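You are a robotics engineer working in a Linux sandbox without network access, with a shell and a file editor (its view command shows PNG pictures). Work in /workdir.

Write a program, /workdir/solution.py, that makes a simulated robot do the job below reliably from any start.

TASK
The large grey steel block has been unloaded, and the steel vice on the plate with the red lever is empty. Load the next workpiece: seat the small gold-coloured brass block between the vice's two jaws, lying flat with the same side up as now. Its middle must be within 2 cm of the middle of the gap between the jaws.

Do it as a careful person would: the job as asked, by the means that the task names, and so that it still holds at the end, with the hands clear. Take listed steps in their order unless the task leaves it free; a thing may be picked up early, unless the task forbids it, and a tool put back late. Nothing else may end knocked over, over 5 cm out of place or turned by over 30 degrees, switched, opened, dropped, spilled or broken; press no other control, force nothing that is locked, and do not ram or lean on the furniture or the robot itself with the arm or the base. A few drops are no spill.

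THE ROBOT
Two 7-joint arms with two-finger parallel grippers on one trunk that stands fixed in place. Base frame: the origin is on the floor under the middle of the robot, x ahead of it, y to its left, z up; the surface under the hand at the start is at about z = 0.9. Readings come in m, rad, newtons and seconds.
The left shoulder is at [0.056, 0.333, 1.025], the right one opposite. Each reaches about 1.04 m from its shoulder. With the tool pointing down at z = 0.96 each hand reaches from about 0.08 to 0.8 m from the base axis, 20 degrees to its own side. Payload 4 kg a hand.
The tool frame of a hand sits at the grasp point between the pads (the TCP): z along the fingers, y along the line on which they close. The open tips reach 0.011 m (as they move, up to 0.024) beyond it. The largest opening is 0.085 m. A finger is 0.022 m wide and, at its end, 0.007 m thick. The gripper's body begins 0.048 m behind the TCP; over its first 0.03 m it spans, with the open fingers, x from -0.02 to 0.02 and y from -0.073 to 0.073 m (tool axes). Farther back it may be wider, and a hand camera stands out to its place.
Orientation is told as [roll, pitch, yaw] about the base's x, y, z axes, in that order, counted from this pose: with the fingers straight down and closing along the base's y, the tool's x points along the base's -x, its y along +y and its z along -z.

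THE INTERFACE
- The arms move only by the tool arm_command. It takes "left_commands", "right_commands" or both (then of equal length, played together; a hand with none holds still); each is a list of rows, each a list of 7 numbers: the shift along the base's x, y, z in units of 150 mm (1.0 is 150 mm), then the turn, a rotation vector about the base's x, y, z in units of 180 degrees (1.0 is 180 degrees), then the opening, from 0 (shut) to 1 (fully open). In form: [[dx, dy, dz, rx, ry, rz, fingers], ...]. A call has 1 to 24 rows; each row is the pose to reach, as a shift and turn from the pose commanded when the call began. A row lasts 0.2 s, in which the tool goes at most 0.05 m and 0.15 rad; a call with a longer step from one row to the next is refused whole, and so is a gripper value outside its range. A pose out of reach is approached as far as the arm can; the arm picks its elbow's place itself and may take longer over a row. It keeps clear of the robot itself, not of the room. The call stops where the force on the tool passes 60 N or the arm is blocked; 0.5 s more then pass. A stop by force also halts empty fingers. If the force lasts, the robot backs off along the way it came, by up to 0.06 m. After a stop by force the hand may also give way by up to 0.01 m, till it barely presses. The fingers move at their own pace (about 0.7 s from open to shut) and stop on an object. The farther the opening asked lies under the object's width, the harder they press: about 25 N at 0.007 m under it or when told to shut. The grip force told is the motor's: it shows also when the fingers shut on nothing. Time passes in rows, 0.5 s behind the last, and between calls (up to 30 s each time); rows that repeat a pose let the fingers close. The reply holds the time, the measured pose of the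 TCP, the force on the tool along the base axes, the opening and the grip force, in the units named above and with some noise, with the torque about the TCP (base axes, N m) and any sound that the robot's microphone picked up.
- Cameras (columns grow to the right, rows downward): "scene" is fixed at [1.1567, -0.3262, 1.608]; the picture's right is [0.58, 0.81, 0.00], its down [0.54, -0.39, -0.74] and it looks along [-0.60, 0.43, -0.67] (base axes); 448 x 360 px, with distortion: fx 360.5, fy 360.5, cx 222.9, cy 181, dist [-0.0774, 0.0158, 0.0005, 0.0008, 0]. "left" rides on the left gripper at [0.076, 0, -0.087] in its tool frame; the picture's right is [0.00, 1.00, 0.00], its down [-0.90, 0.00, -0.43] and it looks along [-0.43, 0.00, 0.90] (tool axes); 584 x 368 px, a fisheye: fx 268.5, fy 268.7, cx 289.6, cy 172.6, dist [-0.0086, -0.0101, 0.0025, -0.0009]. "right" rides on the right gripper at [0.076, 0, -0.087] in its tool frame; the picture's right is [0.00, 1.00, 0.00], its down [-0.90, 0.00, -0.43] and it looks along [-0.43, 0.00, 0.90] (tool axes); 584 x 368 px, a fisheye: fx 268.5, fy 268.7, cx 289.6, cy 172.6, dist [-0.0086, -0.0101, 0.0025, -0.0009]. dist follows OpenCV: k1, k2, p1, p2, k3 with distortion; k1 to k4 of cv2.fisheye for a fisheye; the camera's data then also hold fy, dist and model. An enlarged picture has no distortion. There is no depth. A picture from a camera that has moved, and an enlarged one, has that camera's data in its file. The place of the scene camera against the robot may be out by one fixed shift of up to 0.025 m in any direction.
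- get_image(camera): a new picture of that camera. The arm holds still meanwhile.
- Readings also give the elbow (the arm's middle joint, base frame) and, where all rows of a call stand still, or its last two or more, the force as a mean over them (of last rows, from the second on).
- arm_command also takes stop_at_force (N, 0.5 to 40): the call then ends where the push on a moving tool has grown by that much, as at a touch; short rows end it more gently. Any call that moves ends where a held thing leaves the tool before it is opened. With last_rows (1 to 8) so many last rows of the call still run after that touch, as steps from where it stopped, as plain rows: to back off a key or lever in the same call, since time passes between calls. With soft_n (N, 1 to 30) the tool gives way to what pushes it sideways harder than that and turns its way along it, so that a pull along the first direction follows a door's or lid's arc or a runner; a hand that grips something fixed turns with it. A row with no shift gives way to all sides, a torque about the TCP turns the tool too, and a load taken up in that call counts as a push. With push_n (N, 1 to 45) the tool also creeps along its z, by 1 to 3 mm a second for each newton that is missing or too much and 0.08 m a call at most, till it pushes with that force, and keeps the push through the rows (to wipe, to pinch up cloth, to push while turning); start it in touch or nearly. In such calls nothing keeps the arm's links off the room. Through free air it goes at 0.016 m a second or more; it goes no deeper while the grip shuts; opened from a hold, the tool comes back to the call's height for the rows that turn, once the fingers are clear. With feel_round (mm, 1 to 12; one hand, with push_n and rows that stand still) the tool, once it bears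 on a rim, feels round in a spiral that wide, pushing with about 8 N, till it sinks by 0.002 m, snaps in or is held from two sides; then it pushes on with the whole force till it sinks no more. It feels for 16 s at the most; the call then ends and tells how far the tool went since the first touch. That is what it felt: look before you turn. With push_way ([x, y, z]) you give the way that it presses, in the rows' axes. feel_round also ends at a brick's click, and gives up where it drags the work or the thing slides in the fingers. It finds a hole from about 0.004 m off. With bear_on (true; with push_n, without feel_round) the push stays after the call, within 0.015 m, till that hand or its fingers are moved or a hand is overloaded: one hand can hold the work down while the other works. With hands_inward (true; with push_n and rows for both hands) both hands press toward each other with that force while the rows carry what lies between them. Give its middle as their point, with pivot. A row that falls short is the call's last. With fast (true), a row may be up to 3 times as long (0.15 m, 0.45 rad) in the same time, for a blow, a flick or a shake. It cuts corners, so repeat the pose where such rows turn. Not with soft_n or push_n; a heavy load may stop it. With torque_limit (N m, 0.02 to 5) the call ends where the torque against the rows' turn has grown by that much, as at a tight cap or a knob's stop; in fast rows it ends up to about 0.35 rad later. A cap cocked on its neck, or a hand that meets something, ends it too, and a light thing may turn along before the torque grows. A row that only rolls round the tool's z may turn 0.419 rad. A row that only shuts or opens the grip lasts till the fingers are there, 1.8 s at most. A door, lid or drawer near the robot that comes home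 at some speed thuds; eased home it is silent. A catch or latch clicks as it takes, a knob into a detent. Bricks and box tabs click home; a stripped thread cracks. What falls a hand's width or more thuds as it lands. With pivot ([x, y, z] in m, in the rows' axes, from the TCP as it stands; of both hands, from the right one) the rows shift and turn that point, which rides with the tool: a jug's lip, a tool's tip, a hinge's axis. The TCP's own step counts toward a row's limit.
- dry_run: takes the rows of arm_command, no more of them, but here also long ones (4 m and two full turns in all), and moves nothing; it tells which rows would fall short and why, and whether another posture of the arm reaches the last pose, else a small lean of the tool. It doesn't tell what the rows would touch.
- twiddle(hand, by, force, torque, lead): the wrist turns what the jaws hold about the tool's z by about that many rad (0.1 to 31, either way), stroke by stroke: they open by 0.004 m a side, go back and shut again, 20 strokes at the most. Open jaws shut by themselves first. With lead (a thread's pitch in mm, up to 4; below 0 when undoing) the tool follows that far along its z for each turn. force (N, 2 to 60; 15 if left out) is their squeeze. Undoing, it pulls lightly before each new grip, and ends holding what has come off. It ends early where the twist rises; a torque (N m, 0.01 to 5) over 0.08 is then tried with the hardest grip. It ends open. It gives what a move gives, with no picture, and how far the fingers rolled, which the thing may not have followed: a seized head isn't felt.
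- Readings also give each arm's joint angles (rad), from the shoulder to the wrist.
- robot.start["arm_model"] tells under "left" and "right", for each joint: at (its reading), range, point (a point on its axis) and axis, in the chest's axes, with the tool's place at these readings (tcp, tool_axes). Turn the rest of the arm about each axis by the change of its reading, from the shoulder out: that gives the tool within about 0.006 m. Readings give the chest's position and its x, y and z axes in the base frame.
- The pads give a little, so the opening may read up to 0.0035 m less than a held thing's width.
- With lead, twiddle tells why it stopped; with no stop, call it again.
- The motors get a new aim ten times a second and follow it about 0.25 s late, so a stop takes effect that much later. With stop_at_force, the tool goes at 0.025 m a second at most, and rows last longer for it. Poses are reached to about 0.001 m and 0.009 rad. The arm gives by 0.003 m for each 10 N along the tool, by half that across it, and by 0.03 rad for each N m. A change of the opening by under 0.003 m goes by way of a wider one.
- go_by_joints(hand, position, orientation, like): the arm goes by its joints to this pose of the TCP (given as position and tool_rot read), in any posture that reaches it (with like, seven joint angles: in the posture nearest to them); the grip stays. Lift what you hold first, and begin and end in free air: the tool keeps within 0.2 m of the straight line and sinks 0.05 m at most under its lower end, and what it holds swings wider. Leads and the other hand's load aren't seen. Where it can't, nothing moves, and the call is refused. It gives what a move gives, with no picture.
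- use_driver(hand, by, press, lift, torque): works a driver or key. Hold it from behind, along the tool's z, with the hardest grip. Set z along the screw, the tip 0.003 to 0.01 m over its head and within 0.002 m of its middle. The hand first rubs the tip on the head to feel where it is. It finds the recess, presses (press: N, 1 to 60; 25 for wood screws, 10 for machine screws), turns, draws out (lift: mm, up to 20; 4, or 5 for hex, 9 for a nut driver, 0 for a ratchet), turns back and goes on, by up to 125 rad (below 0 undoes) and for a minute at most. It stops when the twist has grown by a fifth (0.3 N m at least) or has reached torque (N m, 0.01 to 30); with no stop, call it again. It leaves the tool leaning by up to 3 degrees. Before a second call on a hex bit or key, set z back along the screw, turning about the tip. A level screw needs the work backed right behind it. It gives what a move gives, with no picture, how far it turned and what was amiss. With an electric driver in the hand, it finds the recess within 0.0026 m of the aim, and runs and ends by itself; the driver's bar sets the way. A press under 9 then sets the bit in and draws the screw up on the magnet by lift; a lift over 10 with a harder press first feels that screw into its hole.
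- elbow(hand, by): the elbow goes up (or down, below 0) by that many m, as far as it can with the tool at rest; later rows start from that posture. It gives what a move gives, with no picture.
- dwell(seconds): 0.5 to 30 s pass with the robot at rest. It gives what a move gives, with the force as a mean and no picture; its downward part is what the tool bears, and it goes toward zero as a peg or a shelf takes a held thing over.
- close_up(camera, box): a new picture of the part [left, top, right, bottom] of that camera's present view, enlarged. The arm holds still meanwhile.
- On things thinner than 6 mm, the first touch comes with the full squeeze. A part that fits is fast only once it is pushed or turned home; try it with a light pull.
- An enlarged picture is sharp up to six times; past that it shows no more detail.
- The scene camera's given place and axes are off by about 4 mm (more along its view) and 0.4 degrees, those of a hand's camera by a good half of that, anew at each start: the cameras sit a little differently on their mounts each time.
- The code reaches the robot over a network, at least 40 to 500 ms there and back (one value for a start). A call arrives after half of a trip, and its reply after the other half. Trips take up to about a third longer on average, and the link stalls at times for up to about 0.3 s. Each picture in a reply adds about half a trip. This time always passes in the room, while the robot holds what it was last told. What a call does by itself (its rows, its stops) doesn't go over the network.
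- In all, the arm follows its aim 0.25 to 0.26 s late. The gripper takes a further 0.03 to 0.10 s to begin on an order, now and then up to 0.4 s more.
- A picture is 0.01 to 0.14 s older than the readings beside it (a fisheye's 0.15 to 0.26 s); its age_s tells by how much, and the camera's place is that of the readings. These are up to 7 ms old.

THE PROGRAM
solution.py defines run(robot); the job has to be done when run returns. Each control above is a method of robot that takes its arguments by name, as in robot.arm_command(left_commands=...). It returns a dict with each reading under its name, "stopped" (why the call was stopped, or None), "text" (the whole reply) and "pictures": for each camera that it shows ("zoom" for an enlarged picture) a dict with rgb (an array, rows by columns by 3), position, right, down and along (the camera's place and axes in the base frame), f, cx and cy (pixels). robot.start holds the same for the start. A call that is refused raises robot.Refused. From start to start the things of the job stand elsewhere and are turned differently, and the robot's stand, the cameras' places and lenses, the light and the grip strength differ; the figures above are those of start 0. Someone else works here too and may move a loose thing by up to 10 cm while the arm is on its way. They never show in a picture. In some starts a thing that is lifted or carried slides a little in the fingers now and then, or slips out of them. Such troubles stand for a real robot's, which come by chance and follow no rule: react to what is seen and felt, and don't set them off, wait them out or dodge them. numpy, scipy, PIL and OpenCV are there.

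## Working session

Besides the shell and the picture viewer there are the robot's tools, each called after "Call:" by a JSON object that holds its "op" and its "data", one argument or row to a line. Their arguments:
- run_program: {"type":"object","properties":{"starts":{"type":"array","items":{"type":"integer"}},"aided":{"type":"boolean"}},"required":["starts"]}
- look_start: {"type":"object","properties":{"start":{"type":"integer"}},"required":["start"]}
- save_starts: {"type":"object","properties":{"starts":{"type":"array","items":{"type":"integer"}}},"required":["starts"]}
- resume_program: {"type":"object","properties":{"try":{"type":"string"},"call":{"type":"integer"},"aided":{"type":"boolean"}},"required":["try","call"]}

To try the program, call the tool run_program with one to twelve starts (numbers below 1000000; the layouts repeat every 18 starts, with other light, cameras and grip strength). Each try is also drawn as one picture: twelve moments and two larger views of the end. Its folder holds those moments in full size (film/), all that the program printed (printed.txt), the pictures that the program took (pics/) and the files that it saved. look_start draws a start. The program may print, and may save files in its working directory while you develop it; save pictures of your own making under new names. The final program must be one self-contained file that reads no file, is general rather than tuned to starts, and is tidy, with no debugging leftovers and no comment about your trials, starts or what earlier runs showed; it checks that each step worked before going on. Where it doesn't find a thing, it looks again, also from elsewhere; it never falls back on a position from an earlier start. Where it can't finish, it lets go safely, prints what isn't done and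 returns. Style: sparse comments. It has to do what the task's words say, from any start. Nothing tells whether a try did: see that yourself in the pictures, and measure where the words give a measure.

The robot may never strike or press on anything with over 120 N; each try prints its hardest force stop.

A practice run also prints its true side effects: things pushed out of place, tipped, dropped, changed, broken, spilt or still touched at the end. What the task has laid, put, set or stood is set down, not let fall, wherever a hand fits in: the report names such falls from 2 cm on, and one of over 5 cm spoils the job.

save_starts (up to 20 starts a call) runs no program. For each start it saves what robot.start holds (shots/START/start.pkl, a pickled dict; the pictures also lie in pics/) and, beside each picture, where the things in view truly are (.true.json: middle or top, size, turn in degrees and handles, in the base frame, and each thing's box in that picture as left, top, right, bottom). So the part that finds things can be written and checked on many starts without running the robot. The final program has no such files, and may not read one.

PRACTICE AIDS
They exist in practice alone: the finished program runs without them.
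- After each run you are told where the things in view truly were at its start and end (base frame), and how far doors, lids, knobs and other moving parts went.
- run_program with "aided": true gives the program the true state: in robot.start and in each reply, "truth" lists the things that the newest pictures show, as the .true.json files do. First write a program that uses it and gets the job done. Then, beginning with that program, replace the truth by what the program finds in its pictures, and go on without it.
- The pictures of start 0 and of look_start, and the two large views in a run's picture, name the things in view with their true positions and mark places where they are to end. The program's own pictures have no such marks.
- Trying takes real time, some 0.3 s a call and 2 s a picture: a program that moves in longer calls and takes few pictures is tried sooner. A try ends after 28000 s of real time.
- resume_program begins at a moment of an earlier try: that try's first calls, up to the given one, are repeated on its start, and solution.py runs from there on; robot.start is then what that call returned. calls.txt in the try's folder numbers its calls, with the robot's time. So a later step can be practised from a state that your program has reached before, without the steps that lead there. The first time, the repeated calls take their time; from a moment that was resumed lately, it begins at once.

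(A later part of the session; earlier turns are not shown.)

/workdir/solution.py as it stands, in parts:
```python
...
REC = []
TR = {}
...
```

Create /workdir/dev/final.py:
```python
"""Seats the brass block on the ledges of the vice's two jaws.

A pose of the hand is [x, y, z, azimuth, tilt]: the fingers close level, and lean from straight down
toward the azimuth. A place of a thing is [x, y, z, yaw, pitch, roll].
"""
import itertools
from collections import namedtuple

import cv2
import numpy as np
from scipy.optimize import minimize
from scipy.spatial.transform import Rotation

UP = np.array([0.0, 0.0, 1.0])
BENCH = 0.9
LEDGE = BENCH + 0.112
BRASS = np.array([0.060, 0.050, 0.030])
STEEL = np.array([0.178, 0.065, 0.166])

OPEN = 0.085
SPARE = 0.024
HOVER = 0.06
CARRY = 0.018
GLIDE = 0.0065
NOSE_UP = np.radians(1.5)
SKEW = np.radians(1.8)  # Turned this little, a block that fits between the teeth bears on both ledges.

CELL = 0.003
GRID = np.pad(np.moveaxis(np.mgrid[0.1:1.25:CELL, -0.7:0.7:CELL], 0, -1), ((0, 0), (0, 0), (0, 1)))

Fit = namedtuple('Fit', 'score place')
Box = namedtuple('Box', 'x y yaw length width top')
Plan = namedtuple('Plan', 'cost pick put width')
NOTHING = Fit(0.0, None)


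class Unfinished(Exception):
    pass


# Geometry

def mm(*values):
    return np.array(values) / 1000


def wrap(angle):
    return (angle + np.pi) % (2 * np.pi) - np.pi


def heading(angle):
    angle = np.asarray(angle, float)
    return np.stack([np.cos(angle), np.sin(angle), np.zeros_like(angle)], -1)


def frame(places):
    return Rotation.from_euler('ZYX', np.asarray(places)[..., 3:]).as_matrix()


def placed(points, place):
    return place[:3] + points @ frame(place).T


def tool_axes(azimuth, tilt):
    ahead, tilt = heading(azimuth), np.asarray(tilt, float)[..., None]
    z = np.sin(tilt) * ahead - np.cos(tilt) * UP
    x = np.cos(tilt) * ahead + np.sin(tilt) * UP
    return np.stack([x, np.cross(z, x), z], -1)


def raised(pose, by):
    return pose + [0, 0, by, 0, 0]


def line(start, end, turn=(0.0, 1.0), count=12):
    share = np.linspace(0, 1, count)[:, None]
    turned = np.clip((share - turn[0]) / (turn[1] - turn[0]), 0, 1)
    return start + (end - start) * np.hstack([share] * 3 + [turned] * 2)


def ramp(value, good, bad):
    return np.maximum(0.0, (value - good) / (bad - good)) ** 2


def every_yaw(point, count, span=2 * np.pi):
    return np.array([[*point, yaw, 0, 0] for yaw in np.linspace(0, span, count, endpoint=False)])


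def best_of(fits):
    return max(fits, key=lambda fit: fit.score, default=NOTHING)


# Shapes of the things

class Shape:
    """Points along a thing's edges, with the normals of the two faces that meet there."""

    def __init__(self, edges, spacing):
        rows = []
        for start, end, *faces in np.array(edges, float):
            length = np.linalg.norm(end - start)
            count = max(2, round(length / spacing))
            rows += [[start + (end - start) * (k + 0.5) / count, (end - start) / length, *faces] for k in range(count)]
        rows = np.array(rows)
        self.points, self.tangents, self.faces = rows[:, 0], rows[:, 1], rows[:, 2:]


def box_edges(size, centre=(0, 0, 0), top_only=False):
    edges = []
    for along, first, second in np.eye(3)[[[0, 1, 2], [1, 0, 2], [2, 0, 1]]]:
        for one, two in itertools.product((first, -first), (second, -second)):
            middle = centre + (one + two) * size / 2
            if two[2] > 0 or not top_only:
                edges.append([middle - along * size / 2, middle + along * size / 2, one, two])
    return edges


def gap_edges():
    """The ledges, the far jaw's face and the slot in the bed, as seen over the near jaw."""
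    half = [(mm(28.4, 0, 0), mm(28.4, 62.5, 0)), (mm(-28.4, 24, 0), mm(-28.4, 55, 0)),
            (mm(28.4, 24, -27), mm(28.4, 60, -27)), (mm(-10, 21.5, -27), mm(25, 21.5, -27)),
            (mm(28.4, 62.5, -1), mm(28.4, 62.5, -26)), (mm(28.4, 62.5, -2), mm(28.4, 62.5, -25))]
    return [[start * side, end * side, UP, UP] for start, end in half for side in ([1, 1, 1], [1, -1, 1])]


def gripper_outline(gap):
    half = gap / 2
    sections = [(0.012, (half, half + 0.008), 0.016), (0.013, (half, half + 0.024), -0.028),
                (0.02, (0.012, half / 2 + 0.054), -0.06), (0.02, (half / 2 + 0.054,), -0.085)]
    finger = np.array([[side * x, y, z] for x, ys, z in sections for y in ys for side in (1, -1)])
    body = np.array(list(itertools.product((0.012, -0.03), (0.03, -0.03), (-0.048, -0.085))))
    return [finger, finger * [1, -1, 1], body]


# The vice's frame has its origin midway between the ledges, with x across the gap.
LEVER = mm(-41, -170, -88)
VICE_HULL = [(mm(0, 0, 3), 0.10, 0.125), (mm(0, 0, -20), 0.18, 0.125),
             (mm(13, 20, -82), 0.18, 0.21), (mm(-20, -140, -55), 0.08, 0.14)]
VICE_EDGES = Shape(box_edges(mm(15, 125, 27), mm(35.9, 0, -13.5)) + box_edges(mm(15, 125, 27), mm(-35.9, 0, -13.5))
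                   + box_edges(mm(140, 125, 50), mm(0, 0, -52)) + box_edges(mm(174, 206, 20), mm(13, 20, -92))
                   + box_edges(mm(57, 43, 0), mm(0, 0, -27), top_only=True), 0.014)
GAP_EDGES = Shape(gap_edges(), 0.004)
STEEL_EDGES = Shape(box_edges(STEEL), 0.02)
BRASS_EDGES = Shape(box_edges(BRASS), 0.006)
BRASS_RIM = Shape(box_edges(mm(60, 49.5, 30), mm(-0.5, 0, 0), top_only=True), 0.004)
BRASS_FACE = np.moveaxis(np.mgrid[-0.4:0.4:7j, -0.4:0.4:7j, 0.5:0.5:1j][..., 0], 0, -1) * BRASS


# Seeing

class View:
    def __init__(self, picture, shift=0.0):
        self.picture = picture
        self.origin = np.array(picture['position'], float) + shift
        self.axes = np.array([picture[key] for key in ('right', 'down', 'along')], float)
        rgb = picture['rgb'].astype(np.float32)
        lit = rgb[(rgb.min(2) > 25) & (rgb.max(2) < 240)]
        self.rgb = rgb / np.median(lit / lit.mean(1, keepdims=True), axis=0)
        self.glare = cv2.blur(rgb[..., 1], (3, 3)) > max(215, rgb[..., 1].max() - 10)
        self.clear = np.pad(np.ones(np.subtract(rgb.shape[:2], 4), np.float32), 2)
        if picture.get('model') == 'fisheye':
            rows, columns = np.indices(self.clear.shape)
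            self.clear[np.hypot(columns - picture['cx'], rows - picture['cy']) > 1.02 * picture['f']] = 0
        self.slopes = {}

    def project(self, points):
        picture = self.picture
        x, y, z = np.moveaxis((points - self.origin) @ self.axes.T, -1, 0)
        k = picture.get('dist')
        if picture.get('model') == 'fisheye':
            radius = np.hypot(x, y) + 1e-9
            angle = np.minimum(np.arctan2(radius, z), 1.5)
            scale = angle * np.polyval([*k[::-1], 1], angle ** 2) / radius
        else:
            scale = 1 / np.maximum(z, 1e-3)
            if k is not None:
                scale = scale * np.polyval([k[4], k[1], k[0], 1], np.minimum((x ** 2 + y ** 2) * scale ** 2, 1))
        return np.stack([picture['cx'] + picture['f'] * scale * x,
                         picture['cy'] + picture.get('fy', picture['f']) * scale * y], -1).astype(np.float32)

    def sample(self, image, points):
        return cv2.remap(image.astype(np.float32), self.project(points), None, cv2.INTER_LINEAR)

    def hide(self, points):
        cv2.fillConvexPoly(self.clear, cv2.convexHull(self.project(points).astype(np.int32)), 0)

    def slope(self, blur):
        """Gradients of brightness and of yellowness, as a share of the brightness round about."""
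        if blur not in self.slopes:
            grey = self.rgb.mean(2)
            image = cv2.GaussianBlur(np.dstack([grey, self.rgb[..., 0] - self.rgb[..., 2]]), (0, 0), blur)
            scale = blur / 8 / (cv2.GaussianBlur(grey, (0, 0), 4 + 2 * blur) + 30)
            self.slopes[blur] = np.dstack([cv2.Sobel(image, -1, 1, 0), cv2.Sobel(image, -1, 0, 1)]) * scale[..., None]
        return self.slopes[blur]

    def match(self, shape, places, blur):
        """How well the shape's visible edges lie on the picture's, from 0 to 1, for each place."""
        axes = frame(places).transpose(0, 2, 1)
        points = shape.points @ axes + places[:, None, :3]
        pixels = self.project(points)
        way = self.project(points + 0.001 * shape.tangents @ axes) - pixels
        x, y = np.split(way / (np.linalg.norm(way, axis=-1, keepdims=True) + 1e-9), 2, -1)
        dx, dy = np.split(cv2.remap(self.slope(blur), pixels, None, cv2.INTER_CUBIC), 2, -1)
        edge = np.maximum(0, np.linalg.norm(dx * y - dy * x, axis=-1) - np.linalg.norm(dx * x + dy * y, axis=-1))
        eye = np.einsum('mij,mj->mi', axes, self.origin - places[:, :3])
        facing = np.einsum('mj,nfj->mnf', eye, shape.faces) - np.einsum('nj,nfj->nf', shape.points, shape.faces)
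        seen = (facing.max(-1) > 0) * cv2.remap(self.clear, pixels, None, cv2.INTER_LINEAR)
        return (seen * edge / (edge + 0.06)).sum(1) / np.maximum(seen.sum(1), 0.4 * len(shape.points))

    def shortlist(self, shape, places, blur, count):
        scores = [self.match(shape, part, blur) for part in np.array_split(places, len(places) // 2000 + 1)]
        return places[np.argsort(-np.concatenate(scores))[:count]]

    def fit(self, shape, places, spread, coarse):
        """Searches round the given places and polishes on ever sharper pictures; coarse is the first blur, in m."""
        places, free = np.atleast_2d(places), np.diag(spread)[np.nonzero(spread)]
        free[:, :3] = free[:, :3] @ frame(places[0] * [1, 1, 1, 1, 0, 0]).T
        pixels = coarse * self.picture['f'] / np.linalg.norm(places[:, :3].mean(0) - self.origin)
        blurs = sorted({max(1.0, round(2 * share * pixels) / 2) for share in (1, 0.4, 0.13)}, reverse=True)
        scatter = np.random.default_rng(0).normal(size=(2000 // len(places), len(free))) @ free
        tries = np.vstack([places, *(places[:, None] + scatter)])
        steps = 0.02 * np.vstack([np.zeros(len(free)), np.eye(len(free)), -np.eye(len(free))])

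        def loss(move, place, blur):
            scores = -100 * self.match(shape, place + (move + steps) @ free, blur)
            return scores[0], np.subtract(*np.split(scores[1:], 2)) / 0.04

        def polish(place, blur):
            result = minimize(loss, steps[0], args=(place, blur), method='L-BFGS-B', jac=True,
                              bounds=[(-2, 2)] * len(free), options={'maxfun': 40})
            return Fit(-result.fun / 100, place + result.x @ free)

        fits = []
        for blur in blurs:
            starts = [fit.place for fit in fits] + list(self.shortlist(shape, tries, blur, 2))
            fits = [polish(place, blur) for place in starts]
        return best_of(fits)

    def patches(self, mask, height):
        """Middles and areas of a mask's patches, taken to lie at that height."""
        plan = (self.sample(mask * self.clear, GRID + height * UP) > 0.5).astype(np.uint8)
        _, _, stats, middles = cv2.connectedComponentsWithStats(cv2.dilate(plan, np.ones((3, 3))))
        return [(GRID[0, 0] + [row * CELL, column * CELL, height], area * CELL ** 2)
                for (column, row), area in zip(middles[1:], stats[1:, cv2.CC_STAT_AREA])]

    def gold(self):
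        red, green, blue = cv2.split(cv2.GaussianBlur(self.rgb, (0, 0), 0.8))
        return (red - blue > 0.17 * red + 6) & (green - blue > 0.55 * (red - blue)) & (green < 1.08 * red)

    def red(self):
        red, green, blue = cv2.split(self.rgb)
        return (red > 1.6 * np.maximum(green, blue) + 12) & (green - blue < 0.25 * (red - blue))


def fit_brass(view, shape, places, spread, coarse):
    fit = view.fit(shape, places, spread, coarse)
    face = placed(BRASS_FACE, fit.place)
    golden = view.sample((view.gold() | view.glare) * view.clear, face).sum()
    return Fit(fit.score * golden / max(view.sample(view.clear, face).sum(), 15), fit.place)


def find_brass(view):
    return best_of(fit_brass(view, BRASS_EDGES, every_yaw(middle - 0.01 * UP, 12, np.pi),
                             [0.008, 0.008, 0.002, 0.12, 0, 0], 0.003)
                   for middle, area in view.patches(view.gold(), BENCH + 0.025) if 0.0006 < area < 0.012)


def find_vice(view):
    fits = []
    for middle, area in view.patches(view.red(), LEDGE + LEVER[2]):
        if 0.0003 < area < 0.0028:
            places = every_yaw(middle, 90)
            places[:, :3] -= frame(places) @ LEVER
            fits.append(view.fit(VICE_EDGES, places, [0.008, 0.008, 0.003, 0.04, 0, 0], 0.005))
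    return best_of(fits)


def find_steel(views):
    fits = []
    for view in views:
        spots = GRID[::5, ::5].reshape(-1, 3) + (BENCH + STEEL[2] / 2) * UP
        spots = spots[view.sample(view.clear, spots[:, None])[:, 0] > 0]
        places = every_yaw(np.zeros(3), 15, np.pi)[:, None] + np.pad(spots, ((0, 0), (0, 3)))
        for part in np.split(view.shortlist(STEEL_EDGES, places.reshape(-1, 6), 4.0, 32), 8):
            place = view.fit(STEEL_EDGES, part, [0.005, 0.005, 0.002, 0.08, 0, 0], 0.004).place
            fits.append(Fit(min(other.match(STEEL_EDGES, place[None], 2.0)[0] for other in views), place))
    return best_of(fits)


def room_on_bench(views):
    """For each cell of the grid, how far it is to the nearest thing: the bare bench shows no edges."""
    taken = np.zeros(GRID.shape[:2], bool)
    for view in views:
        edges = np.linalg.norm(view.slope(1.0), axis=2) * cv2.erode(view.clear, np.ones((21, 21)))
        taken |= view.sample(edges, GRID + (BENCH + 0.01) * UP) > 0.07
    return CELL * cv2.distanceTransform((~taken).astype(np.uint8), cv2.DIST_L2, 5)


# Moving

class Arm:
    def __init__(self, robot, side):
        self.robot, self.side = robot, side
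        self.sign = 1 if side == 'left' else -1
        model = robot.start['arm_model'][side]
        shoulder, elbow, wrist = np.array(model['point'])[[1, 3, 5]]
        self.shoulder = shoulder + robot.start['chest position']
        self.upper, self.fore, self.hand = np.linalg.norm(
            [elbow - shoulder, wrist - elbow, model['tcp'] - wrist], axis=1)
        self.gap = OPEN
        self.read(robot.start)
        self.camera = View(robot.start['pictures'][side])
        self.camera.origin = (self.camera.origin - self.position) @ self.axes
        self.camera.axes = self.camera.axes @ self.axes
        self.camera_shift = np.zeros(3)

    def read(self, reply):
        side = self.side
        self.position = np.array(reply[side + '_position'])
        self.axes = Rotation.from_euler('xyz', reply[side + '_tool_rot']).as_matrix() * [-1, 1, -1]
        self.elbow = np.array(reply[side + '_elbow'])
        self.width = reply[side + '_grip_width']
        azimuth = self.unwound(self.position, np.arctan2(self.axes[0, 1], -self.axes[1, 1]))
        self.pose = np.array([*self.position, azimuth, np.arctan2(self.axes[2, 0], -self.axes[2, 2])])
        return reply['stopped'] is None

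    def bearing(self, point):
        away = np.asarray(point)[..., :2] - self.shoulder[:2]
        return np.arctan2(away[..., 1], away[..., 0])

    def unwound(self, point, azimuth):
        return self.bearing(point) + wrap(azimuth - self.bearing(point))

    def command(self, rows, **options):
        rows = [[*map(float, row), self.gap / OPEN] for row in rows]
        return self.read(self.robot.arm_command(**{self.side + '_commands': rows}, **options))

    def follow(self, path, step=0.035, **options):
        path = np.vstack([self.pose, path])
        moves = np.diff(path, axis=0)
        effort = np.maximum(np.linalg.norm(moves[:, :3], axis=1), 0.3 * np.linalg.norm(moves[:, 3:], axis=1))
        along = np.concatenate([[0], np.cumsum(effort + 1e-9)])
        calls = int(np.ceil(along[-1] / (18 * step)))
        count = int(np.ceil(along[-1] / calls / step))
        pace = np.cumsum([1] if count == 1 else [0.3, 0.7] + [1] * (count - 2) + [0.7, 0.3])
        for call in range(calls):
            marks = (call + pace / pace[-1]) * along[-1] / calls
            poses = np.column_stack([np.interp(marks, along, column) for column in path.T])
            turns = Rotation.from_matrix(tool_axes(poses[:, 3], poses[:, 4]) @ self.axes.T).as_rotvec()
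            rows = list(np.hstack([(poses[:, :3] - self.position) / 0.15, turns / np.pi]))
            if not self.command(rows + rows[-1:] * 2, **options):
                return False
        return True

    def rise(self, by):
        heights = np.linspace(0, by, int(by / 0.03) + 2)[1:]
        return self.command([[0, 0, height / 0.15, 0, 0, 0] for height in heights])

    def swing_to(self, pose):
        like = [float(-self.sign * self.bearing(pose)), 0.4, 0.0, 1.3, 0.0, 1.0, 0.0]
        angles = Rotation.from_matrix(tool_axes(*pose[3:]) * [-1, 1, -1]).as_euler('xyz')
        return self.read(self.robot.go_by_joints(
            hand=self.side, position=pose[:3].tolist(), orientation=angles.tolist(), like=like))

    def park(self):
        place = np.array([0.28, 0.54 * self.sign, 1.24])
        azimuth = self.pose[3] + self.bearing(place) - self.bearing(self.position)
        return self.follow([raised(self.pose, max(0.0, 1.2 - self.pose[2])), [*place, azimuth, 0.0]])

    def tuck_elbow(self):
        outward = self.sign * heading(self.bearing(self.position - self.hand * self.axes[:, 2]) + np.pi / 2)
        if (self.elbow - self.shoulder) @ outward > 0.03:
            self.read(self.robot.elbow(hand=self.side, by=0.1))

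    def grip(self, gap):
        self.gap = min(OPEN, gap)
        self.command([np.zeros(6)])

    def holding(self):
        return self.gap == 0 and self.width > 0.02

    def look(self):
        view = View(self.robot.get_image(camera=self.side)['pictures'][self.side], self.axes @ self.camera_shift)
        for points in gripper_outline(self.width):
            view.hide(self.position + points @ self.axes.T)
        return view

    def zoom(self, points, margin):
        pixels = self.camera.project((points - self.position) @ self.axes)
        size = self.camera.clear.shape[::-1]
        half = min(np.ptp(pixels, axis=0).max() / 2 + margin, min(size) / 2)
        middle = np.clip((pixels.min(0) + pixels.max(0)) / 2, half, np.subtract(size, half))
        box = [int(value) for value in (*(middle - half), *(middle + half))]
        return View(self.robot.close_up(camera=self.side, box=box)['pictures']['zoom'], self.axes @ self.camera_shift)


class Planner:
    """Weighs poses by the room that a row of balls along the arm has, and by how awkward they are."""

    def __init__(self, arm):
        self.arm = arm
        self.boxes = [Box(0, 0, 0, 0.1, 0.1, 2.0), Box(0.15, -0.48 * arm.sign, 0, 0.45, 0.36, 2.0)]
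        self.room = np.ones(GRID.shape[:2])
        self.vice = self.tilt = None

    def set_vice(self, place):
        self.vice = place
        tilts = np.radians(np.arange(54, 70, 1.0))
        costs = [self.cost([self.at_vice(0, lift, tilt) for lift in (0, 0.02)], near_vice=True).max()
                 + 0.02 * np.degrees(tilt) for tilt in tilts]
        self.tilt = tilts[np.argmin(costs)]

    def grasp(self, point, azimuth, tilt, floor=BENCH):
        height = 0.021 * np.cos(tilt) + 0.011 * np.sin(tilt) + 0.003
        point = np.array([*point[:2], floor + height]) - 0.004 * np.sin(tilt) * heading(azimuth)
        return np.array([*point, self.arm.unwound(point, azimuth), tilt])

    def at_vice(self, across, lift, tilt=None):
        return self.grasp(placed(np.array([across, 0, 0]), self.vice), self.vice[3] + SKEW, tilt or self.tilt, LEDGE + lift)

    def gate(self):
        return self.at_vice(-0.16, BENCH + CARRY - LEDGE)

    def balls(self, poses, gap):
        arm, half = self.arm, gap / 2
        hand = np.array([
            [0, half + 0.004, 0.003, 0.012], [0, -half - 0.004, 0.003, 0.012],
            [0, half + 0.012, -0.03, 0.016], [0, -half - 0.012, -0.03, 0.016],
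            [0, half / 2 + 0.033, -0.063, 0.021], [0, -half / 2 - 0.033, -0.063, 0.021],
            [0, 0, -0.075, 0.028], [0, 0, -0.115, 0.042], [0.08, 0, -0.105, 0.035], [0.05, 0, -0.165, 0.045],
            [0, 0, -0.16, 0.048], [0, 0, -0.21, 0.05], [0, 0, -0.26, 0.055]])
        axes = tool_axes(poses[:, 3], poses[:, 4])
        wrist = poses[:, :3] - arm.hand * axes[:, :, 2]
        reach = np.linalg.norm(wrist - arm.shoulder, axis=1, keepdims=True)
        out = (wrist - arm.shoulder) / reach
        over = UP - out * out[:, 2:]
        over /= np.linalg.norm(over, axis=1, keepdims=True)
        along = np.clip((arm.upper ** 2 - arm.fore ** 2 + reach ** 2) / (2 * reach), 0, arm.upper)
        elbow = arm.shoulder + along * out + np.sqrt(arm.upper ** 2 - along ** 2) * over
        share = np.linspace(0, 1, 7)[:, None]
        centres = np.concatenate([
            poses[:, None, :3] + np.einsum('nij,kj->nki', axes, hand[:, :3]),
            wrist[:, None] + share * (elbow - wrist)[:, None],
            arm.shoulder + (0.3 + 0.7 * share) * (elbow - arm.shoulder)[:, None]], 1)
        radii = np.concatenate([hand[:, 3], [0.072] * 7, [0.082] * 7])
        bend = np.arccos(np.clip(np.sum((wrist - elbow) * axes[:, :, 2], 1) / arm.fore, -1, 1))
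        return centres, radii, reach[:, 0], bend, np.abs(poses[:, 3] - arm.bearing(wrist))

    def cost(self, poses, gap=OPEN, loaded=False, near_vice=False):
        poses = np.atleast_2d(poses)
        centres, radii, reach, bend, swing = self.balls(poses, gap)
        if loaded:
            centres = np.concatenate([centres, poses[:, None, :3] + 0.015 * UP], 1)
            radii = np.append(radii, 0.04)
        boxes = list(self.boxes)
        if self.vice is not None and not near_vice:
            for middle, length, width in VICE_HULL:
                x, y, top = placed(middle, self.vice)
                boxes.append(Box(x, y, self.vice[3], length, width, top))
        room = np.ones(len(poses))
        for box in boxes:
            away = centres - [box.x, box.y, box.top]
            out = np.stack([np.abs(away @ heading(box.yaw)) - box.length / 2,
                            np.abs(away @ heading(box.yaw + np.pi / 2)) - box.width / 2, away[..., 2]], -1)
            room = np.minimum(room, (np.linalg.norm(np.maximum(out, 0), axis=-1) - radii).min(1))
        cells = np.clip(((centres - GRID[0, 0]) / CELL)[..., :2].astype(int), 0, np.subtract(self.room.shape, 1))
        low = np.sqrt(np.maximum(0, radii ** 2 - np.maximum(0, centres[..., 2] - BENCH - 0.045) ** 2))
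        beside = np.where(low > 0, self.room[cells[..., 0], cells[..., 1]] - low, 1.0).min(1)
        return (ramp(room, 0.045, 0.008) + 0.6 * np.minimum(1.5, ramp(beside, 0.025, 0.0))
                + ramp(reach, 0.68, 0.722) + ramp(reach, 0.38, 0.29) + ramp(bend, 1.7, 2.0)
                + ramp(swing, 1.7, 2.7) + ramp(swing * np.sin(poses[:, 4]), 0.2, 1.3))

    def route(self, start, end, gap=OPEN, loaded=False):
        best = (np.inf, None)
        lifts = (0.0, 0.02, 0.045) if loaded else (0.0, 0.04, 0.08, 0.12, 0.16, 0.2)
        for lift, turn in itertools.product(lifts, ((0, 1), (0.4, 1), (0, 0.6))):
            height = min(start[2], end[2]) + lift
            first, last = (raised(pose, max(0.0, height - pose[2])) for pose in (start, end))
            path = np.vstack([line(start, first, count=4), line(first, last, turn, 21), line(last, end, count=4)])
            costs = self.cost(path, gap, loaded)
            cost = costs.max() + 0.2 * costs.mean() + (4 if loaded else 0.5) * lift + 0.02 * (turn != (0, 1))
            if cost < best[0]:
                best = (cost, path)
        return best

    def lookouts(self, point):
        poses = [[*(point - 0.15 * tool_axes(azimuth, tilt)[:, 2]), azimuth, tilt]
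                 for azimuth in self.arm.bearing(point) + np.array([0, -0.5, 0.5]) for tilt in (0.75, 0.35)]
        costs = self.cost(poses)
        return [np.array(poses[k]) for k in np.argsort(costs, kind='stable')[:3] if costs[k] < 1]

    def grasp_cost(self, grasps, width):
        grasps = np.atleast_2d(grasps)
        return np.maximum(self.cost(grasps, width + SPARE), self.cost(raised(grasps, HOVER), width + SPARE))

    def loading(self, point, yaw):
        """The leaning grasp that reaches the vice."""
        grasps = [self.grasp(point, yaw + turn, self.tilt) for turn in (0, np.pi)]
        costs = self.grasp_cost(grasps, BRASS[1])
        pick = grasps[np.argmin(costs)]
        way = self.cost(line(raised(pick, CARRY), self.gate()), BRASS[1], loaded=True).max()
        return Plan(max(costs.min(), way), pick, None, BRASS[1])

    def staging_spots(self):
        spots = []
        for across, aside, turn in itertools.product(
                np.arange(0.17, 0.36, 0.03), np.arange(-0.16, 0.09, 0.04), (-0.25, 0, 0.25, 0.5)):
            point = placed(np.array([-across, aside * self.arm.sign, 0]), self.vice)
            yaw = self.vice[3] + turn * self.arm.sign
            spots.append((self.loading(point, yaw).cost, point, yaw))
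        return spots

    def plan(self, block):
        """Loads the block from where it lies, or else moves it to a spot from which it can be loaded."""
        direct = self.loading(block, block[3])
        if direct.cost < 0.7:
            return direct
        spots, options = self.staging_spots(), []
        for quarter, lean in itertools.product(range(4), np.radians([0, 12, 24, 36, 48])):
            width, turn = BRASS[1 - quarter % 2], quarter * np.pi / 2
            pick = self.grasp(block, block[3] + turn, lean)
            first = self.grasp_cost(pick, width)[0]
            for half in (0, np.pi):
                puts = [self.grasp(point, yaw + half + turn, lean) for _, point, yaw in spots]
                for (later, _, _), put, second in zip(spots, puts, self.grasp_cost(puts, width)):
                    total = first + second + later + 0.03 * abs(put[3] - pick[3]) + 0.1 * abs(lean - 0.4)
                    options.append((total, Plan(max(first, second, later), pick, put, width)))
        plans = [(direct.cost - 0.2, direct)]
        for total, plan in sorted(options, key=lambda option: option[0])[:40]:
            way = self.route(raised(plan.pick, CARRY), raised(plan.put, CARRY), plan.width, loaded=True)[0]
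            plans.append((total + max(0.0, way - plan.cost), plan._replace(cost=max(plan.cost, way))))
        return min(plans, key=lambda option: option[0])[1]


# The job

class Job:
    def __init__(self, robot):
        self.robot = robot
        self.arm = Arm(robot, 'left')
        self.planner = Planner(self.arm)
        self.offset = self.level = None

    def do(self):
        block = self.survey()
        self.measure_vice()
        for _ in range(16):
            if block is None:
                block = self.search()
            if self.seated(block):
                return self.leave_vice()
            block = self.reseat(block) if block[2] > BENCH + 0.06 else self.fetch(block)
        raise Unfinished('it did not stay seated in any attempt')

    def travel(self, pose, gap=OPEN):
        arm = self.arm
        self.leave_vice()
        arm.gap = min(OPEN, gap)
        for _ in range(2):
            if arm.follow(self.planner.route(arm.pose, pose, gap)[1]):
                return
            arm.rise(0.06)
            arm.tuck_elbow()
        raise Unfinished('the way of the arm is blocked')

    def over_vice(self):
        if self.planner.vice is None:
            return False
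        across, aside, _ = (self.arm.position - self.planner.vice[:3]) @ frame(self.planner.vice)
        return across > -0.14 and abs(aside) < 0.06 and LEDGE < self.arm.position[2] < LEDGE + 0.075

    def leave_vice(self):
        if self.over_vice():
            self.arm.follow([raised(self.arm.pose, 0.02), self.planner.at_vice(-0.17, 0.06)])

    def scene(self):
        return View(self.robot.get_image(camera='scene')['pictures']['scene'])

    def overviews(self):
        """Looks over the bench from high up: the middle from near to far, then the sides."""
        for x, y, azimuth, tilt in ((0.36, 0.1, 0, 0.15), (0.5, 0.04, 0, 0.3), (0.63, 0.04, 0, 0.85),
                                    (0.6, 0.25, 0.4, 0.7), (0.55, -0.12, -0.7, 0.7)):
            self.travel(np.array([x, y, 1.22, azimuth, tilt]))
            yield self.arm.look()

    def survey(self):
        arm, planner = self.arm, self.planner
        if not (Arm(self.robot, 'right').park() and arm.rise(max(0.0, 1.2 - arm.position[2]))
                and arm.swing_to(np.array([0.36, 0.1, 1.22, 0, 0.15]))):
            raise Unfinished('the arms did not get to their first poses')
        overviews = self.overviews()
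        views = list(itertools.islice(overviews, 3))
        scene = self.scene()

        steel = find_steel(views[:2])
        if steel.score > 0.3:
            planner.boxes.append(Box(*steel.place[[0, 1, 3]], *STEEL[:2], BENCH + STEEL[2]))

        vices = (find_vice(view) for view in itertools.chain(views[::-1], [scene], overviews))
        vice = next((fit for fit in vices if fit.score > 0.33), NOTHING)
        if vice.place is None:
            raise Unfinished('the vice with the red lever was not found')
        planner.set_vice(vice.place)

        brass = best_of(map(find_brass, views))
        if brass.score < 0.42:
            brass = find_brass(scene)
        block = brass.place if brass.score > 0.42 else None
        if block is not None:
            for view in views:
                view.hide(placed(1.3 * BRASS_EDGES.points, block))
        planner.room = room_on_bench(views)
        return block

    def measure_vice(self):
        """Measures the gap with the hand turned as it will be for loading, so that the camera's errors cancel."""
        arm, planner = self.arm, self.planner
        for across, lift in ((-0.10, 0.06), (-0.07, 0.08), (-0.13, 0.09)):
            self.travel(planner.at_vice(across, lift))
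            if self.sight_gap([0.009, 0.009, 0.005, 0.03, 0, 0], 0.003):
                break
        else:
            raise Unfinished('the empty gap between the jaws was not seen')
        for across, lift in ((-0.01, 0.016), (-0.04, 0.028)):
            if arm.follow([planner.at_vice(across, lift)], step=0.02) and self.sight_gap([0.002] * 3 + [0.01, 0, 0], 0.001):
                return
        raise Unfinished('the gap between the jaws could not be measured')

    def sight_gap(self, spread, coarse):
        arm, vice = self.arm, self.planner.vice
        fit = arm.zoom(placed(GAP_EDGES.points, vice), 25).fit(GAP_EDGES, vice, spread, coarse)
        if fit.score < 0.55 or abs(fit.place[2] - LEDGE) > 0.015:
            return False
        # The known height of the ledges tells how far the camera sits off along its view.
        along = arm.axes @ arm.camera.axes[2]
        shift = along * (LEDGE - fit.place[2]) / along[2]
        arm.camera_shift += shift @ arm.axes
        self.planner.vice = fit.place + [*shift, 0, 0, 0]
        return True

    def spot(self):
        fit = find_brass(self.arm.look())
        return fit.place if fit.score > 0.42 else None

    def spot_near(self, point):
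        """Looks from where the hand is, then from other sides: a lamp's glare can hide the block."""
        block = self.spot()
        for pose in self.planner.lookouts(point):
            if block is None:
                self.travel(pose)
                block = self.spot()
        return block

    def search(self):
        for view in self.overviews():
            for fit in map(find_brass, (view, self.scene())):
                if fit.score > 0.42:
                    return fit.place
        raise Unfinished('the brass block was not found lying flat on the bench')

    def fetch(self, block):
        """Picks the block off the bench and takes it on. Returns its place afterwards, if that was seen."""
        arm, planner = self.arm, self.planner
        cost, pick, put, width = planner.plan(block)
        if cost > 3:
            raise Unfinished('there is no room for the hand at the brass block')
        self.travel(raised(pick, HOVER), width + SPARE)
        seen = self.spot_near(block[:3])
        if seen is None:
            return None
        turn = wrap(2 * (seen[3] - block[3])) / 2
        if np.linalg.norm(seen[:2] - block[:2]) > 0.012 or abs(turn) > 0.12:
            return seen
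        pick = planner.grasp(seen, pick[3] + turn, pick[4])
        if np.linalg.norm(arm.position - pick[:3] - HOVER * UP) > 0.025:
            self.travel(raised(pick, HOVER), width + SPARE)
        if self.take(pick, width):
            if put is None:
                return self.load(seen)
            if arm.follow([raised(pick, CARRY)], step=0.015):
                arm.follow(planner.route(arm.pose, raised(put, CARRY), width, loaded=True)[1], step=0.025)
        return self.put_down()

    def take(self, pick, width):
        arm = self.arm
        if not (arm.follow([raised(pick, 0.035)]) and arm.follow([pick], step=0.005, stop_at_force=6)):
            return False
        arm.grip(0)
        return abs(arm.width - width) < 0.005

    def let_go(self):
        """Sets a held block on the bench under the hand, opens the fingers and lifts them clear."""
        arm = self.arm
        if arm.holding():
            self.leave_vice()
            drop = arm.position[2] - self.planner.grasp(arm.position, *arm.pose[3:])[2]
            if drop > 0.045:
                arm.follow([raised(arm.pose, 0.04 - drop)], step=0.025)
                drop = 0.04
            arm.follow([raised(arm.pose, -drop - 0.008)], step=0.002, stop_at_force=5)
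        arm.grip(arm.width + SPARE if arm.holding() else OPEN)
        if arm.position[2] < LEDGE:
            arm.rise(HOVER)

    def put_down(self):
        self.let_go()
        return self.spot_near(np.array([*self.arm.position[:2], BENCH + BRASS[2] / 2]))

    def held(self):
        arm = self.arm
        return np.array([*(arm.position + arm.axes @ self.offset), arm.pose[3], self.level - arm.pose[4], 0])

    def hold(self, block):
        self.offset = (block[:3] - self.arm.position) @ self.arm.axes
        self.level = self.arm.pose[4] + block[4]

    def sight_hold(self):
        """Measures how the block sits in the fingers; false if it is gone or has slid too far to be seated."""
        arm, planner = self.arm, self.planner
        if not arm.holding():
            return False
        view = arm.zoom(placed(BRASS_RIM.points, self.held()), 30)
        fit = fit_brass(view, BRASS_RIM, self.held(), [0.005, 0.002, 0.012, 0.008, 0.12, 0], 0.002)
        if fit.score < 0.5:
            return False
        self.hold(fit.place)
        slid = np.linalg.norm(self.seating(0, 0)[:3] - planner.at_vice(0, 0)[:3])
        return slid < 0.013 and abs(self.level - planner.tilt) < 0.17

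    def seating(self, across, lift, nose_up=0.0):
        """The pose that brings the held block to that place over the ledges."""
        vice = self.planner.vice
        azimuth, tilt = vice[3] + SKEW, self.level + nose_up
        middle = placed(np.array([across, 0, lift + BRASS[2] / 2]), vice)
        return np.array([*(middle - tool_axes(azimuth, tilt) @ self.offset), azimuth, tilt])

    def off_seat(self, block):
        vice = self.planner.vice
        return (block[:3] - vice[:3]) @ frame(vice) - BRASS[2] / 2 * UP

    def seated(self, block):
        across, aside, lift = self.off_seat(block)
        return np.hypot(across, aside) < 0.012 and abs(lift) < 0.003 and np.hypot(*block[4:]) < 0.045

    def load(self, block):
        arm = self.arm
        self.hold(block)
        if (self.sight_hold() and arm.follow([raised(arm.pose, CARRY)], step=0.015)
                and arm.follow([self.planner.gate(), self.seating(-0.16, 0.012, NOSE_UP)], step=0.025)):
            return self.seat()
        return self.put_down()

    def seat(self):
        arm = self.arm
        aims = [0.0, 0.0012, -0.0012, 0.0]
        for _ in range(10):
            if not self.sight_hold():
                break
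            if abs(self.off_seat(self.held())[0]) > 0.004:
                self.glide()
            elif self.lower(aims[0]):
                _, _, lift = self.off_seat(self.held())
                if abs(self.held()[4]) < 0.035 and (abs(lift) < 0.0015 or len(aims) == 1):
                    arm.grip(arm.width + SPARE)
                    return self.inspect_vice(self.held())
                aims = aims[1:] or aims
                arm.follow([self.seating(aims[0], GLIDE)], step=0.005)
        if arm.holding() or not self.over_vice():
            return self.put_down()
        return self.inspect_vice(self.held())

    def glide(self):
        """Comes in just over the near jaw: at full reach the arm sags under the block, and the jaw then bears it."""
        arm = self.arm
        across = self.off_seat(self.held())[0]
        arm.tuck_elbow()
        if not arm.follow([self.seating(across, 0.012, NOSE_UP), self.seating(max(across, -0.11), 0.009, NOSE_UP)], step=0.02):
            return
        way = [self.seating(max(across, -0.08), GLIDE, NOSE_UP), self.seating(0, GLIDE, NOSE_UP)]
        if not arm.follow(way, step=0.005, stop_at_force=7) and arm.holding():
            across = self.off_seat(self.held())[0]
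            if abs(across) > 0.004:
                arm.follow([self.seating(across - 0.025, 0.015, NOSE_UP)], step=0.01)

    def lower(self, aim):
        """Centres the block just over the ledges and lowers it till it touches."""
        arm = self.arm
        for _ in range(5):
            goal = self.seating(aim, 0.002)
            goal[2] = min(goal[2], arm.position[2])
            across = self.off_seat(self.held())[0]
            if abs(across - aim) < 0.0004 and abs(goal - arm.pose)[2] < 0.0015 and abs(goal - arm.pose)[3:].max() < 0.008:
                break
            if not arm.follow([goal], step=0.005):
                return False
        arm.follow([raised(arm.pose, -0.018)], step=0.0012, stop_at_force=6)
        return self.sight_hold()

    def inspect_vice(self, guess):
        """Draws the open hand back and measures how the block lies there."""
        arm = self.arm
        arm.gap = max(arm.gap, BRASS[1] + SPARE)
        arm.follow([raised(arm.pose, 0.015)], step=0.015)
        for across, lift in ((-0.03, 0.04), (-0.07, 0.07)):
            arm.follow([self.planner.at_vice(across + min(0, self.off_seat(guess)[0]), lift)], step=0.02)
            view = arm.zoom(placed(BRASS_EDGES.points, guess), 50)
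            fit = fit_brass(view, BRASS_RIM, guess, [0.006, 0.003, 0.006, 0.03, 0.25, 0.02], 0.002)
            if fit.score > 0.5:
                return fit.place
        return self.spot_near(self.planner.gate()[:3])

    def reseat(self, block):
        """Takes hold of a block that lies askew on the vice."""
        arm, planner = self.arm, self.planner
        across, aside, lift = self.off_seat(block)
        pick = planner.grasp(block, block[3], planner.tilt, LEDGE + max(lift, -0.006))
        arm.gap = BRASS[1] + SPARE
        if self.take(pick, BRASS[1]):
            self.hold(block)
            arm.follow([raised(arm.pose, 0.008 + 0.03 * abs(block[4]))], step=0.005)
            return self.seat()
        arm.grip(OPEN)
        return self.inspect_vice(block)


def run(robot):
    job = Job(robot)
    try:
        job.do()
        print('The brass block is seated between the jaws.')
    except (Unfinished, robot.Refused) as reason:
        print(f'Not done: the brass block is not seated in the vice ({reason}).')
        try:
            job.let_go()
            job.leave_vice()
        except robot.Refused:
            print('The hand could not be moved clear.')
```

```text
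New file created successfully at /workdir/dev/final.py
```

```bash
cd /workdir/dev; cat > wrap.py <<'E'


# ---- development wrapper (never part of the final file) ----
import pickle, time, functools
np.set_printoptions(precision=4, suppress=True, linewidth=220)
LOG = open('log.txt', 'w'); REC = []; TR = {}; JOB = []; DEPTH = [0]
def log(*a): print('  ' * DEPTH[0] + ' '.join(str(x) for x in a), file=LOG, flush=True)
class Spy:
    def __init__(self, robot):
        self.r = robot; self.start = robot.start; self.Refused = robot.Refused; self.n = 0
        for t in robot.start.get('truth', []): TR[t['name']] = t
    def __getattr__(self, name):
        def call(**k):
            self.n += 1
            r = getattr(self.r, name)(**k)
            for t in r.get('truth', []) or []: TR[t['name']] = t
            if name in ('get_image', 'close_up'):
                cam = 'zoom' if name == 'close_up' else k['camera']; a = JOB[0].arm
                REC.append((f'{self.n}_{cam}', r['pictures'][cam], dict(TR), [t['name'] for t in r.get('truth', [])],
                            dict(pose=a.pose.copy(), axes=a.axes.copy(), width=a.width, shift=a.axes @ a.camera_shift, where=list(STACK))))
                b = TR.get('brass blank')
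                log(f'#{self.n} PIC', cam, *((b['centre'], b['yaw'], b['tilt']) if b else ()))
            else:
                s = 'right' if 'right_commands' in k else 'left'
                log(f'#{self.n} t={r["t"]}', name[:3], len(k.get(s + '_commands', [])), np.array(r[s + '_position']), np.array(r[s + '_tool_rot']), 'q', np.array(r[s + '_joint angles']), 'F', r[s + '_contact_force'], 'w', r[s + '_grip_width'], (r['stopped'] or '')[:90])
                for l in r['text'].split('\n'):
                    if any(w in l for w in ('leant', 'short', 'heard', 'sound', 'thud')): log('TEXT', l); print('TEXT', self.n, l[:120])
                if r['stopped'] and 'as much as was asked' not in r['stopped']: print('STOP', self.n, STACK[-1:], r['stopped'][:90])
            return r
        return call
STACK = []
def traced(f, name):
    @functools.wraps(f)
    def g(*a, **k):
        log('>', name, *[x for x in a if isinstance(x, (np.ndarray, float, int)) and np.size(x) <= 6]); DEPTH[0] += 1; STACK.append(name)
        try: r = f(*a, **k)
        finally: DEPTH[0] -= 1; STACK.pop()
        extra = ''
        if name in ('sight_hold', 'lower', 'glide') and a[0].offset is not None: extra = f'off {a[0].off_seat(a[0].held()) * 1000} pitch {np.degrees(a[0].held()[4]):.2f} level {np.degrees(a[0].level):.1f}'
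        if name == 'sight_gap': extra = f'{a[0].planner.vice} shift {a[0].arm.camera_shift} tilt {np.degrees(a[0].planner.tilt):.0f}'
        if name == 'inspect_vice' and r is not None: extra = f'off {a[0].off_seat(r) * 1000} ang {np.degrees(r[3:])}'; print('INSPECT', np.round(a[0].off_seat(r) * 1000, 2), np.degrees(r[3:]).round(1))
        log('<', name, r, extra)
        return r
    return g
for _n, _f in list(vars(Job).items()):
    if _n in ('survey', 'measure_vice', 'sight_gap', 'spot', 'search', 'fetch', 'take', 'put_down', 'sight_hold', 'load', 'seat', 'glide', 'lower', 'inspect_vice', 'reseat', 'let_go', 'travel', 'upright'):
        setattr(Job, _n, traced(_f, _n))
Planner.plan = traced(Planner.plan, 'plan')
def quiet(f, name):
    def g(*a, **k):
        r = f(*a, **k); log('=', name, round(r.score, 2), r.place); return r
    return g
for _n in ('fit_brass', 'find_vice', 'find_steel'): globals()[_n] = quiet(globals()[_n], _n)
_init = Job.__init__
def _new(self, robot): _init(self, robot); JOB.append(self)
Job.__init__ = _new
_run = run
def run(robot):
    try: _run(Spy(robot))
    finally:
        pickle.dump(REC, open('rec.pkl', 'wb'))
        if JOB: np.save('room.npy', JOB[0].planner.room.astype(np.float16))
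E
cat final.py wrap.py > ../solution.py; python3 -c "
import os; os.chdir('/tmp'); exec(open('/workdir/solution.py').read()); print('ok')"
```

```text
ok
```

Call:
{"op": "run_program", "data": {
  "starts": [19,22],
  "aided": true
}}

```text
start 19: the program ran to its end; ended at 99 s after 42 calls; force stops 0; side effects: none; picture: runs/012_start19/film.png
truly, at the start (base frame, m): brass blank middle [0.574, 0.086, 0.915], turned 48.0 degrees; vice jaws top [0.95, 0.0, 1.012], turned -109.0 degrees; swarf curl middle [0.57, -0.187, 0.909], turned -99.0 degrees; swarf tin middle [0.59, -0.187, 0.925], turned -90.0 degrees; large grey steel block middle [0.38, 0.3, 0.983], turned -90.0 degrees; swarf curl middle [0.583, -0.19, 0.909], turned -93.0 degrees; red T-handle vice wrench middle [0.599, -0.068, 0.912], turned -85.0 degrees; swarf curl middle [0.597, -0.187, 0.909], turned -87.0 degrees; swarf curl middle [0.61, -0.19, 0.909], turned -81.0 degrees; paint brush middle [0.58, -0.377, 0.908], turned -82.0 degrees; aluminium blank middle [0.76, -0.307, 0.92], turned -86.0 degrees
truly, at the end (base frame, m): brass blank middle [0.795, 0.05, 0.915], turned 48.0 degrees; vice jaws top [0.95, 0.0, 1.012], turned -109.0 degrees; front vice jaw middle [0.91, 0.014, 0.996], slid to 0.0004 (shut -0.012, open 0.022); brass vice spindle middle [0.947, 0.001, 0.969], turned to -65.0 degrees (shut -3960.0, open 2160.0); steel centring vice middle [0.95, 0.0, 0.945], turned -109.0 degrees; red plate lock lever middle [0.881, -0.126, 0.923], turned to 0.0 degrees (shut 0.0, open 60.0); back vice jaw middle [0.99, -0.014, 0.996], slid to 0.0004 (shut -0.012, open 0.022); red T-handle vice wrench middle [0.599, -0.068, 0.912], turned -85.0 degrees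; swarf curl middle [0.61, -0.19, 0.909], turned -81.0 degrees; swarf curl middle [0.597, -0.187, 0.909], turned -87.0 degrees; swarf tin middle [0.59, -0.187, 0.925], turned -90.0 degrees; swarf curl middle [0.583, -0.19, 0.909], turned -93.0 degrees; swarf curl middle [0.57, -0.187, 0.909], turned -99.0 degrees; aluminium blank middle [0.76, -0.307, 0.92], turned -86.0 degrees; blue shop rag middle [0.622, 0.368, 0.901]
truly, parts that move: front vice jaw slides from -12 (shut) to 22 (open) mm: 0.4 at the start, 0.4 to 0.4 on the way, 0.4 at the end; brass vice spindle turns from -3960 (shut) to 2160 (open) degrees: -65 at the start, -65 to -65 on the way, -65 at the end; red plate lock lever turns from 0 (shut) to 60 (open) degrees: 0 at the start, 0 to 0 on the way, 0 at the end; back vice jaw slides from -12 (shut) to 22 (open) mm: 0.4 at the start, 0.4 to 0.4 on the way, 0.4 at the end
TEXT 37 left hand out of reach, approached as far as the arm can: row 7 (row 7: joint 4 at its end (1 is at the shoulder); short
Not done: the brass block is not seated in the vice (row 1 steps farther than a row can; nothing moved).

start 22: the program ran to its end; ended at 89 s after 40 calls; force stops 0; side effects: none; picture: runs/012_start22/film.png
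truly, at the start (base frame, m): brass blank middle [0.406, -0.037, 0.915], turned -3.0 degrees; vice jaws top [0.9, 0.0, 1.012], turned -109.0 degrees; large grey steel block middle [0.33, 0.3, 0.983], turned -90.0 degrees; red T-handle vice wrench middle [0.549, -0.083, 0.912], turned -85.0 degrees; swarf tin middle [0.54, -0.202, 0.925], turned -90.0 degrees; blue shop rag middle [0.572, 0.368, 0.901]; paint brush middle [0.53, -0.392, 0.908], turned -82.0 degrees
truly, at the end (base frame, m): brass blank middle [0.744, 0.057, 0.915], turned 55.0 degrees; vice jaws top [0.9, 0.0, 1.012], turned -109.0 degrees; front vice jaw middle [0.86, 0.014, 0.996], slid to 0.0004 (shut -0.012, open 0.022); brass vice spindle middle [0.897, 0.001, 0.969], turned to -65.0 degrees (shut -3960.0, open 2160.0); steel centring vice middle [0.9, 0.0, 0.945], turned -109.0 degrees; back vice jaw middle [0.94, -0.014, 0.996], slid to 0.0004 (shut -0.012, open 0.022); red plate lock lever middle [0.831, -0.126, 0.923], turned to 0.0 degrees (shut 0.0, open 60.0); red T-handle vice wrench middle [0.549, -0.083, 0.912], turned -85.0 degrees; swarf curl middle [0.56, -0.205, 0.909], turned -81.0 degrees; swarf curl middle [0.547, -0.202, 0.909], turned -87.0 degrees; swarf tin middle [0.54, -0.202, 0.925], turned -90.0 degrees; swarf curl middle [0.533, -0.205, 0.909], turned -93.0 degrees; blue shop rag middle [0.572, 0.368, 0.901]; aluminium blank middle [0.71, -0.322, 0.92], turned -86.0 degrees; paint brush middle [0.53, -0.392, 0.908], turned -82.0 degrees
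truly, parts that move: front vice jaw slides from -12 (shut) to 22 (open) mm: 0.4 at the start, 0.4 to 0.4 on the way, 0.4 at the end; brass vice spindle turns from -3960 (shut) to 2160 (open) degrees: -65 at the start, -65 to -65 on the way, -65 at the end; back vice jaw slides from -12 (shut) to 22 (open) mm: 0.4 at the start, 0.4 to 0.4 on the way, 0.4 at the end; red plate lock lever turns from 0 (shut) to 60 (open) degrees: 0 at the start, 0 to 0 on the way, 0 at the end
TEXT 35 left hand out of reach, approached as far as the arm can: row 8 (row 8: joint 4 at its end (1 is at the shoulder); short
Not done: the brass block is not seated in the vice (row 1 steps farther than a row can; nothing moved).
```

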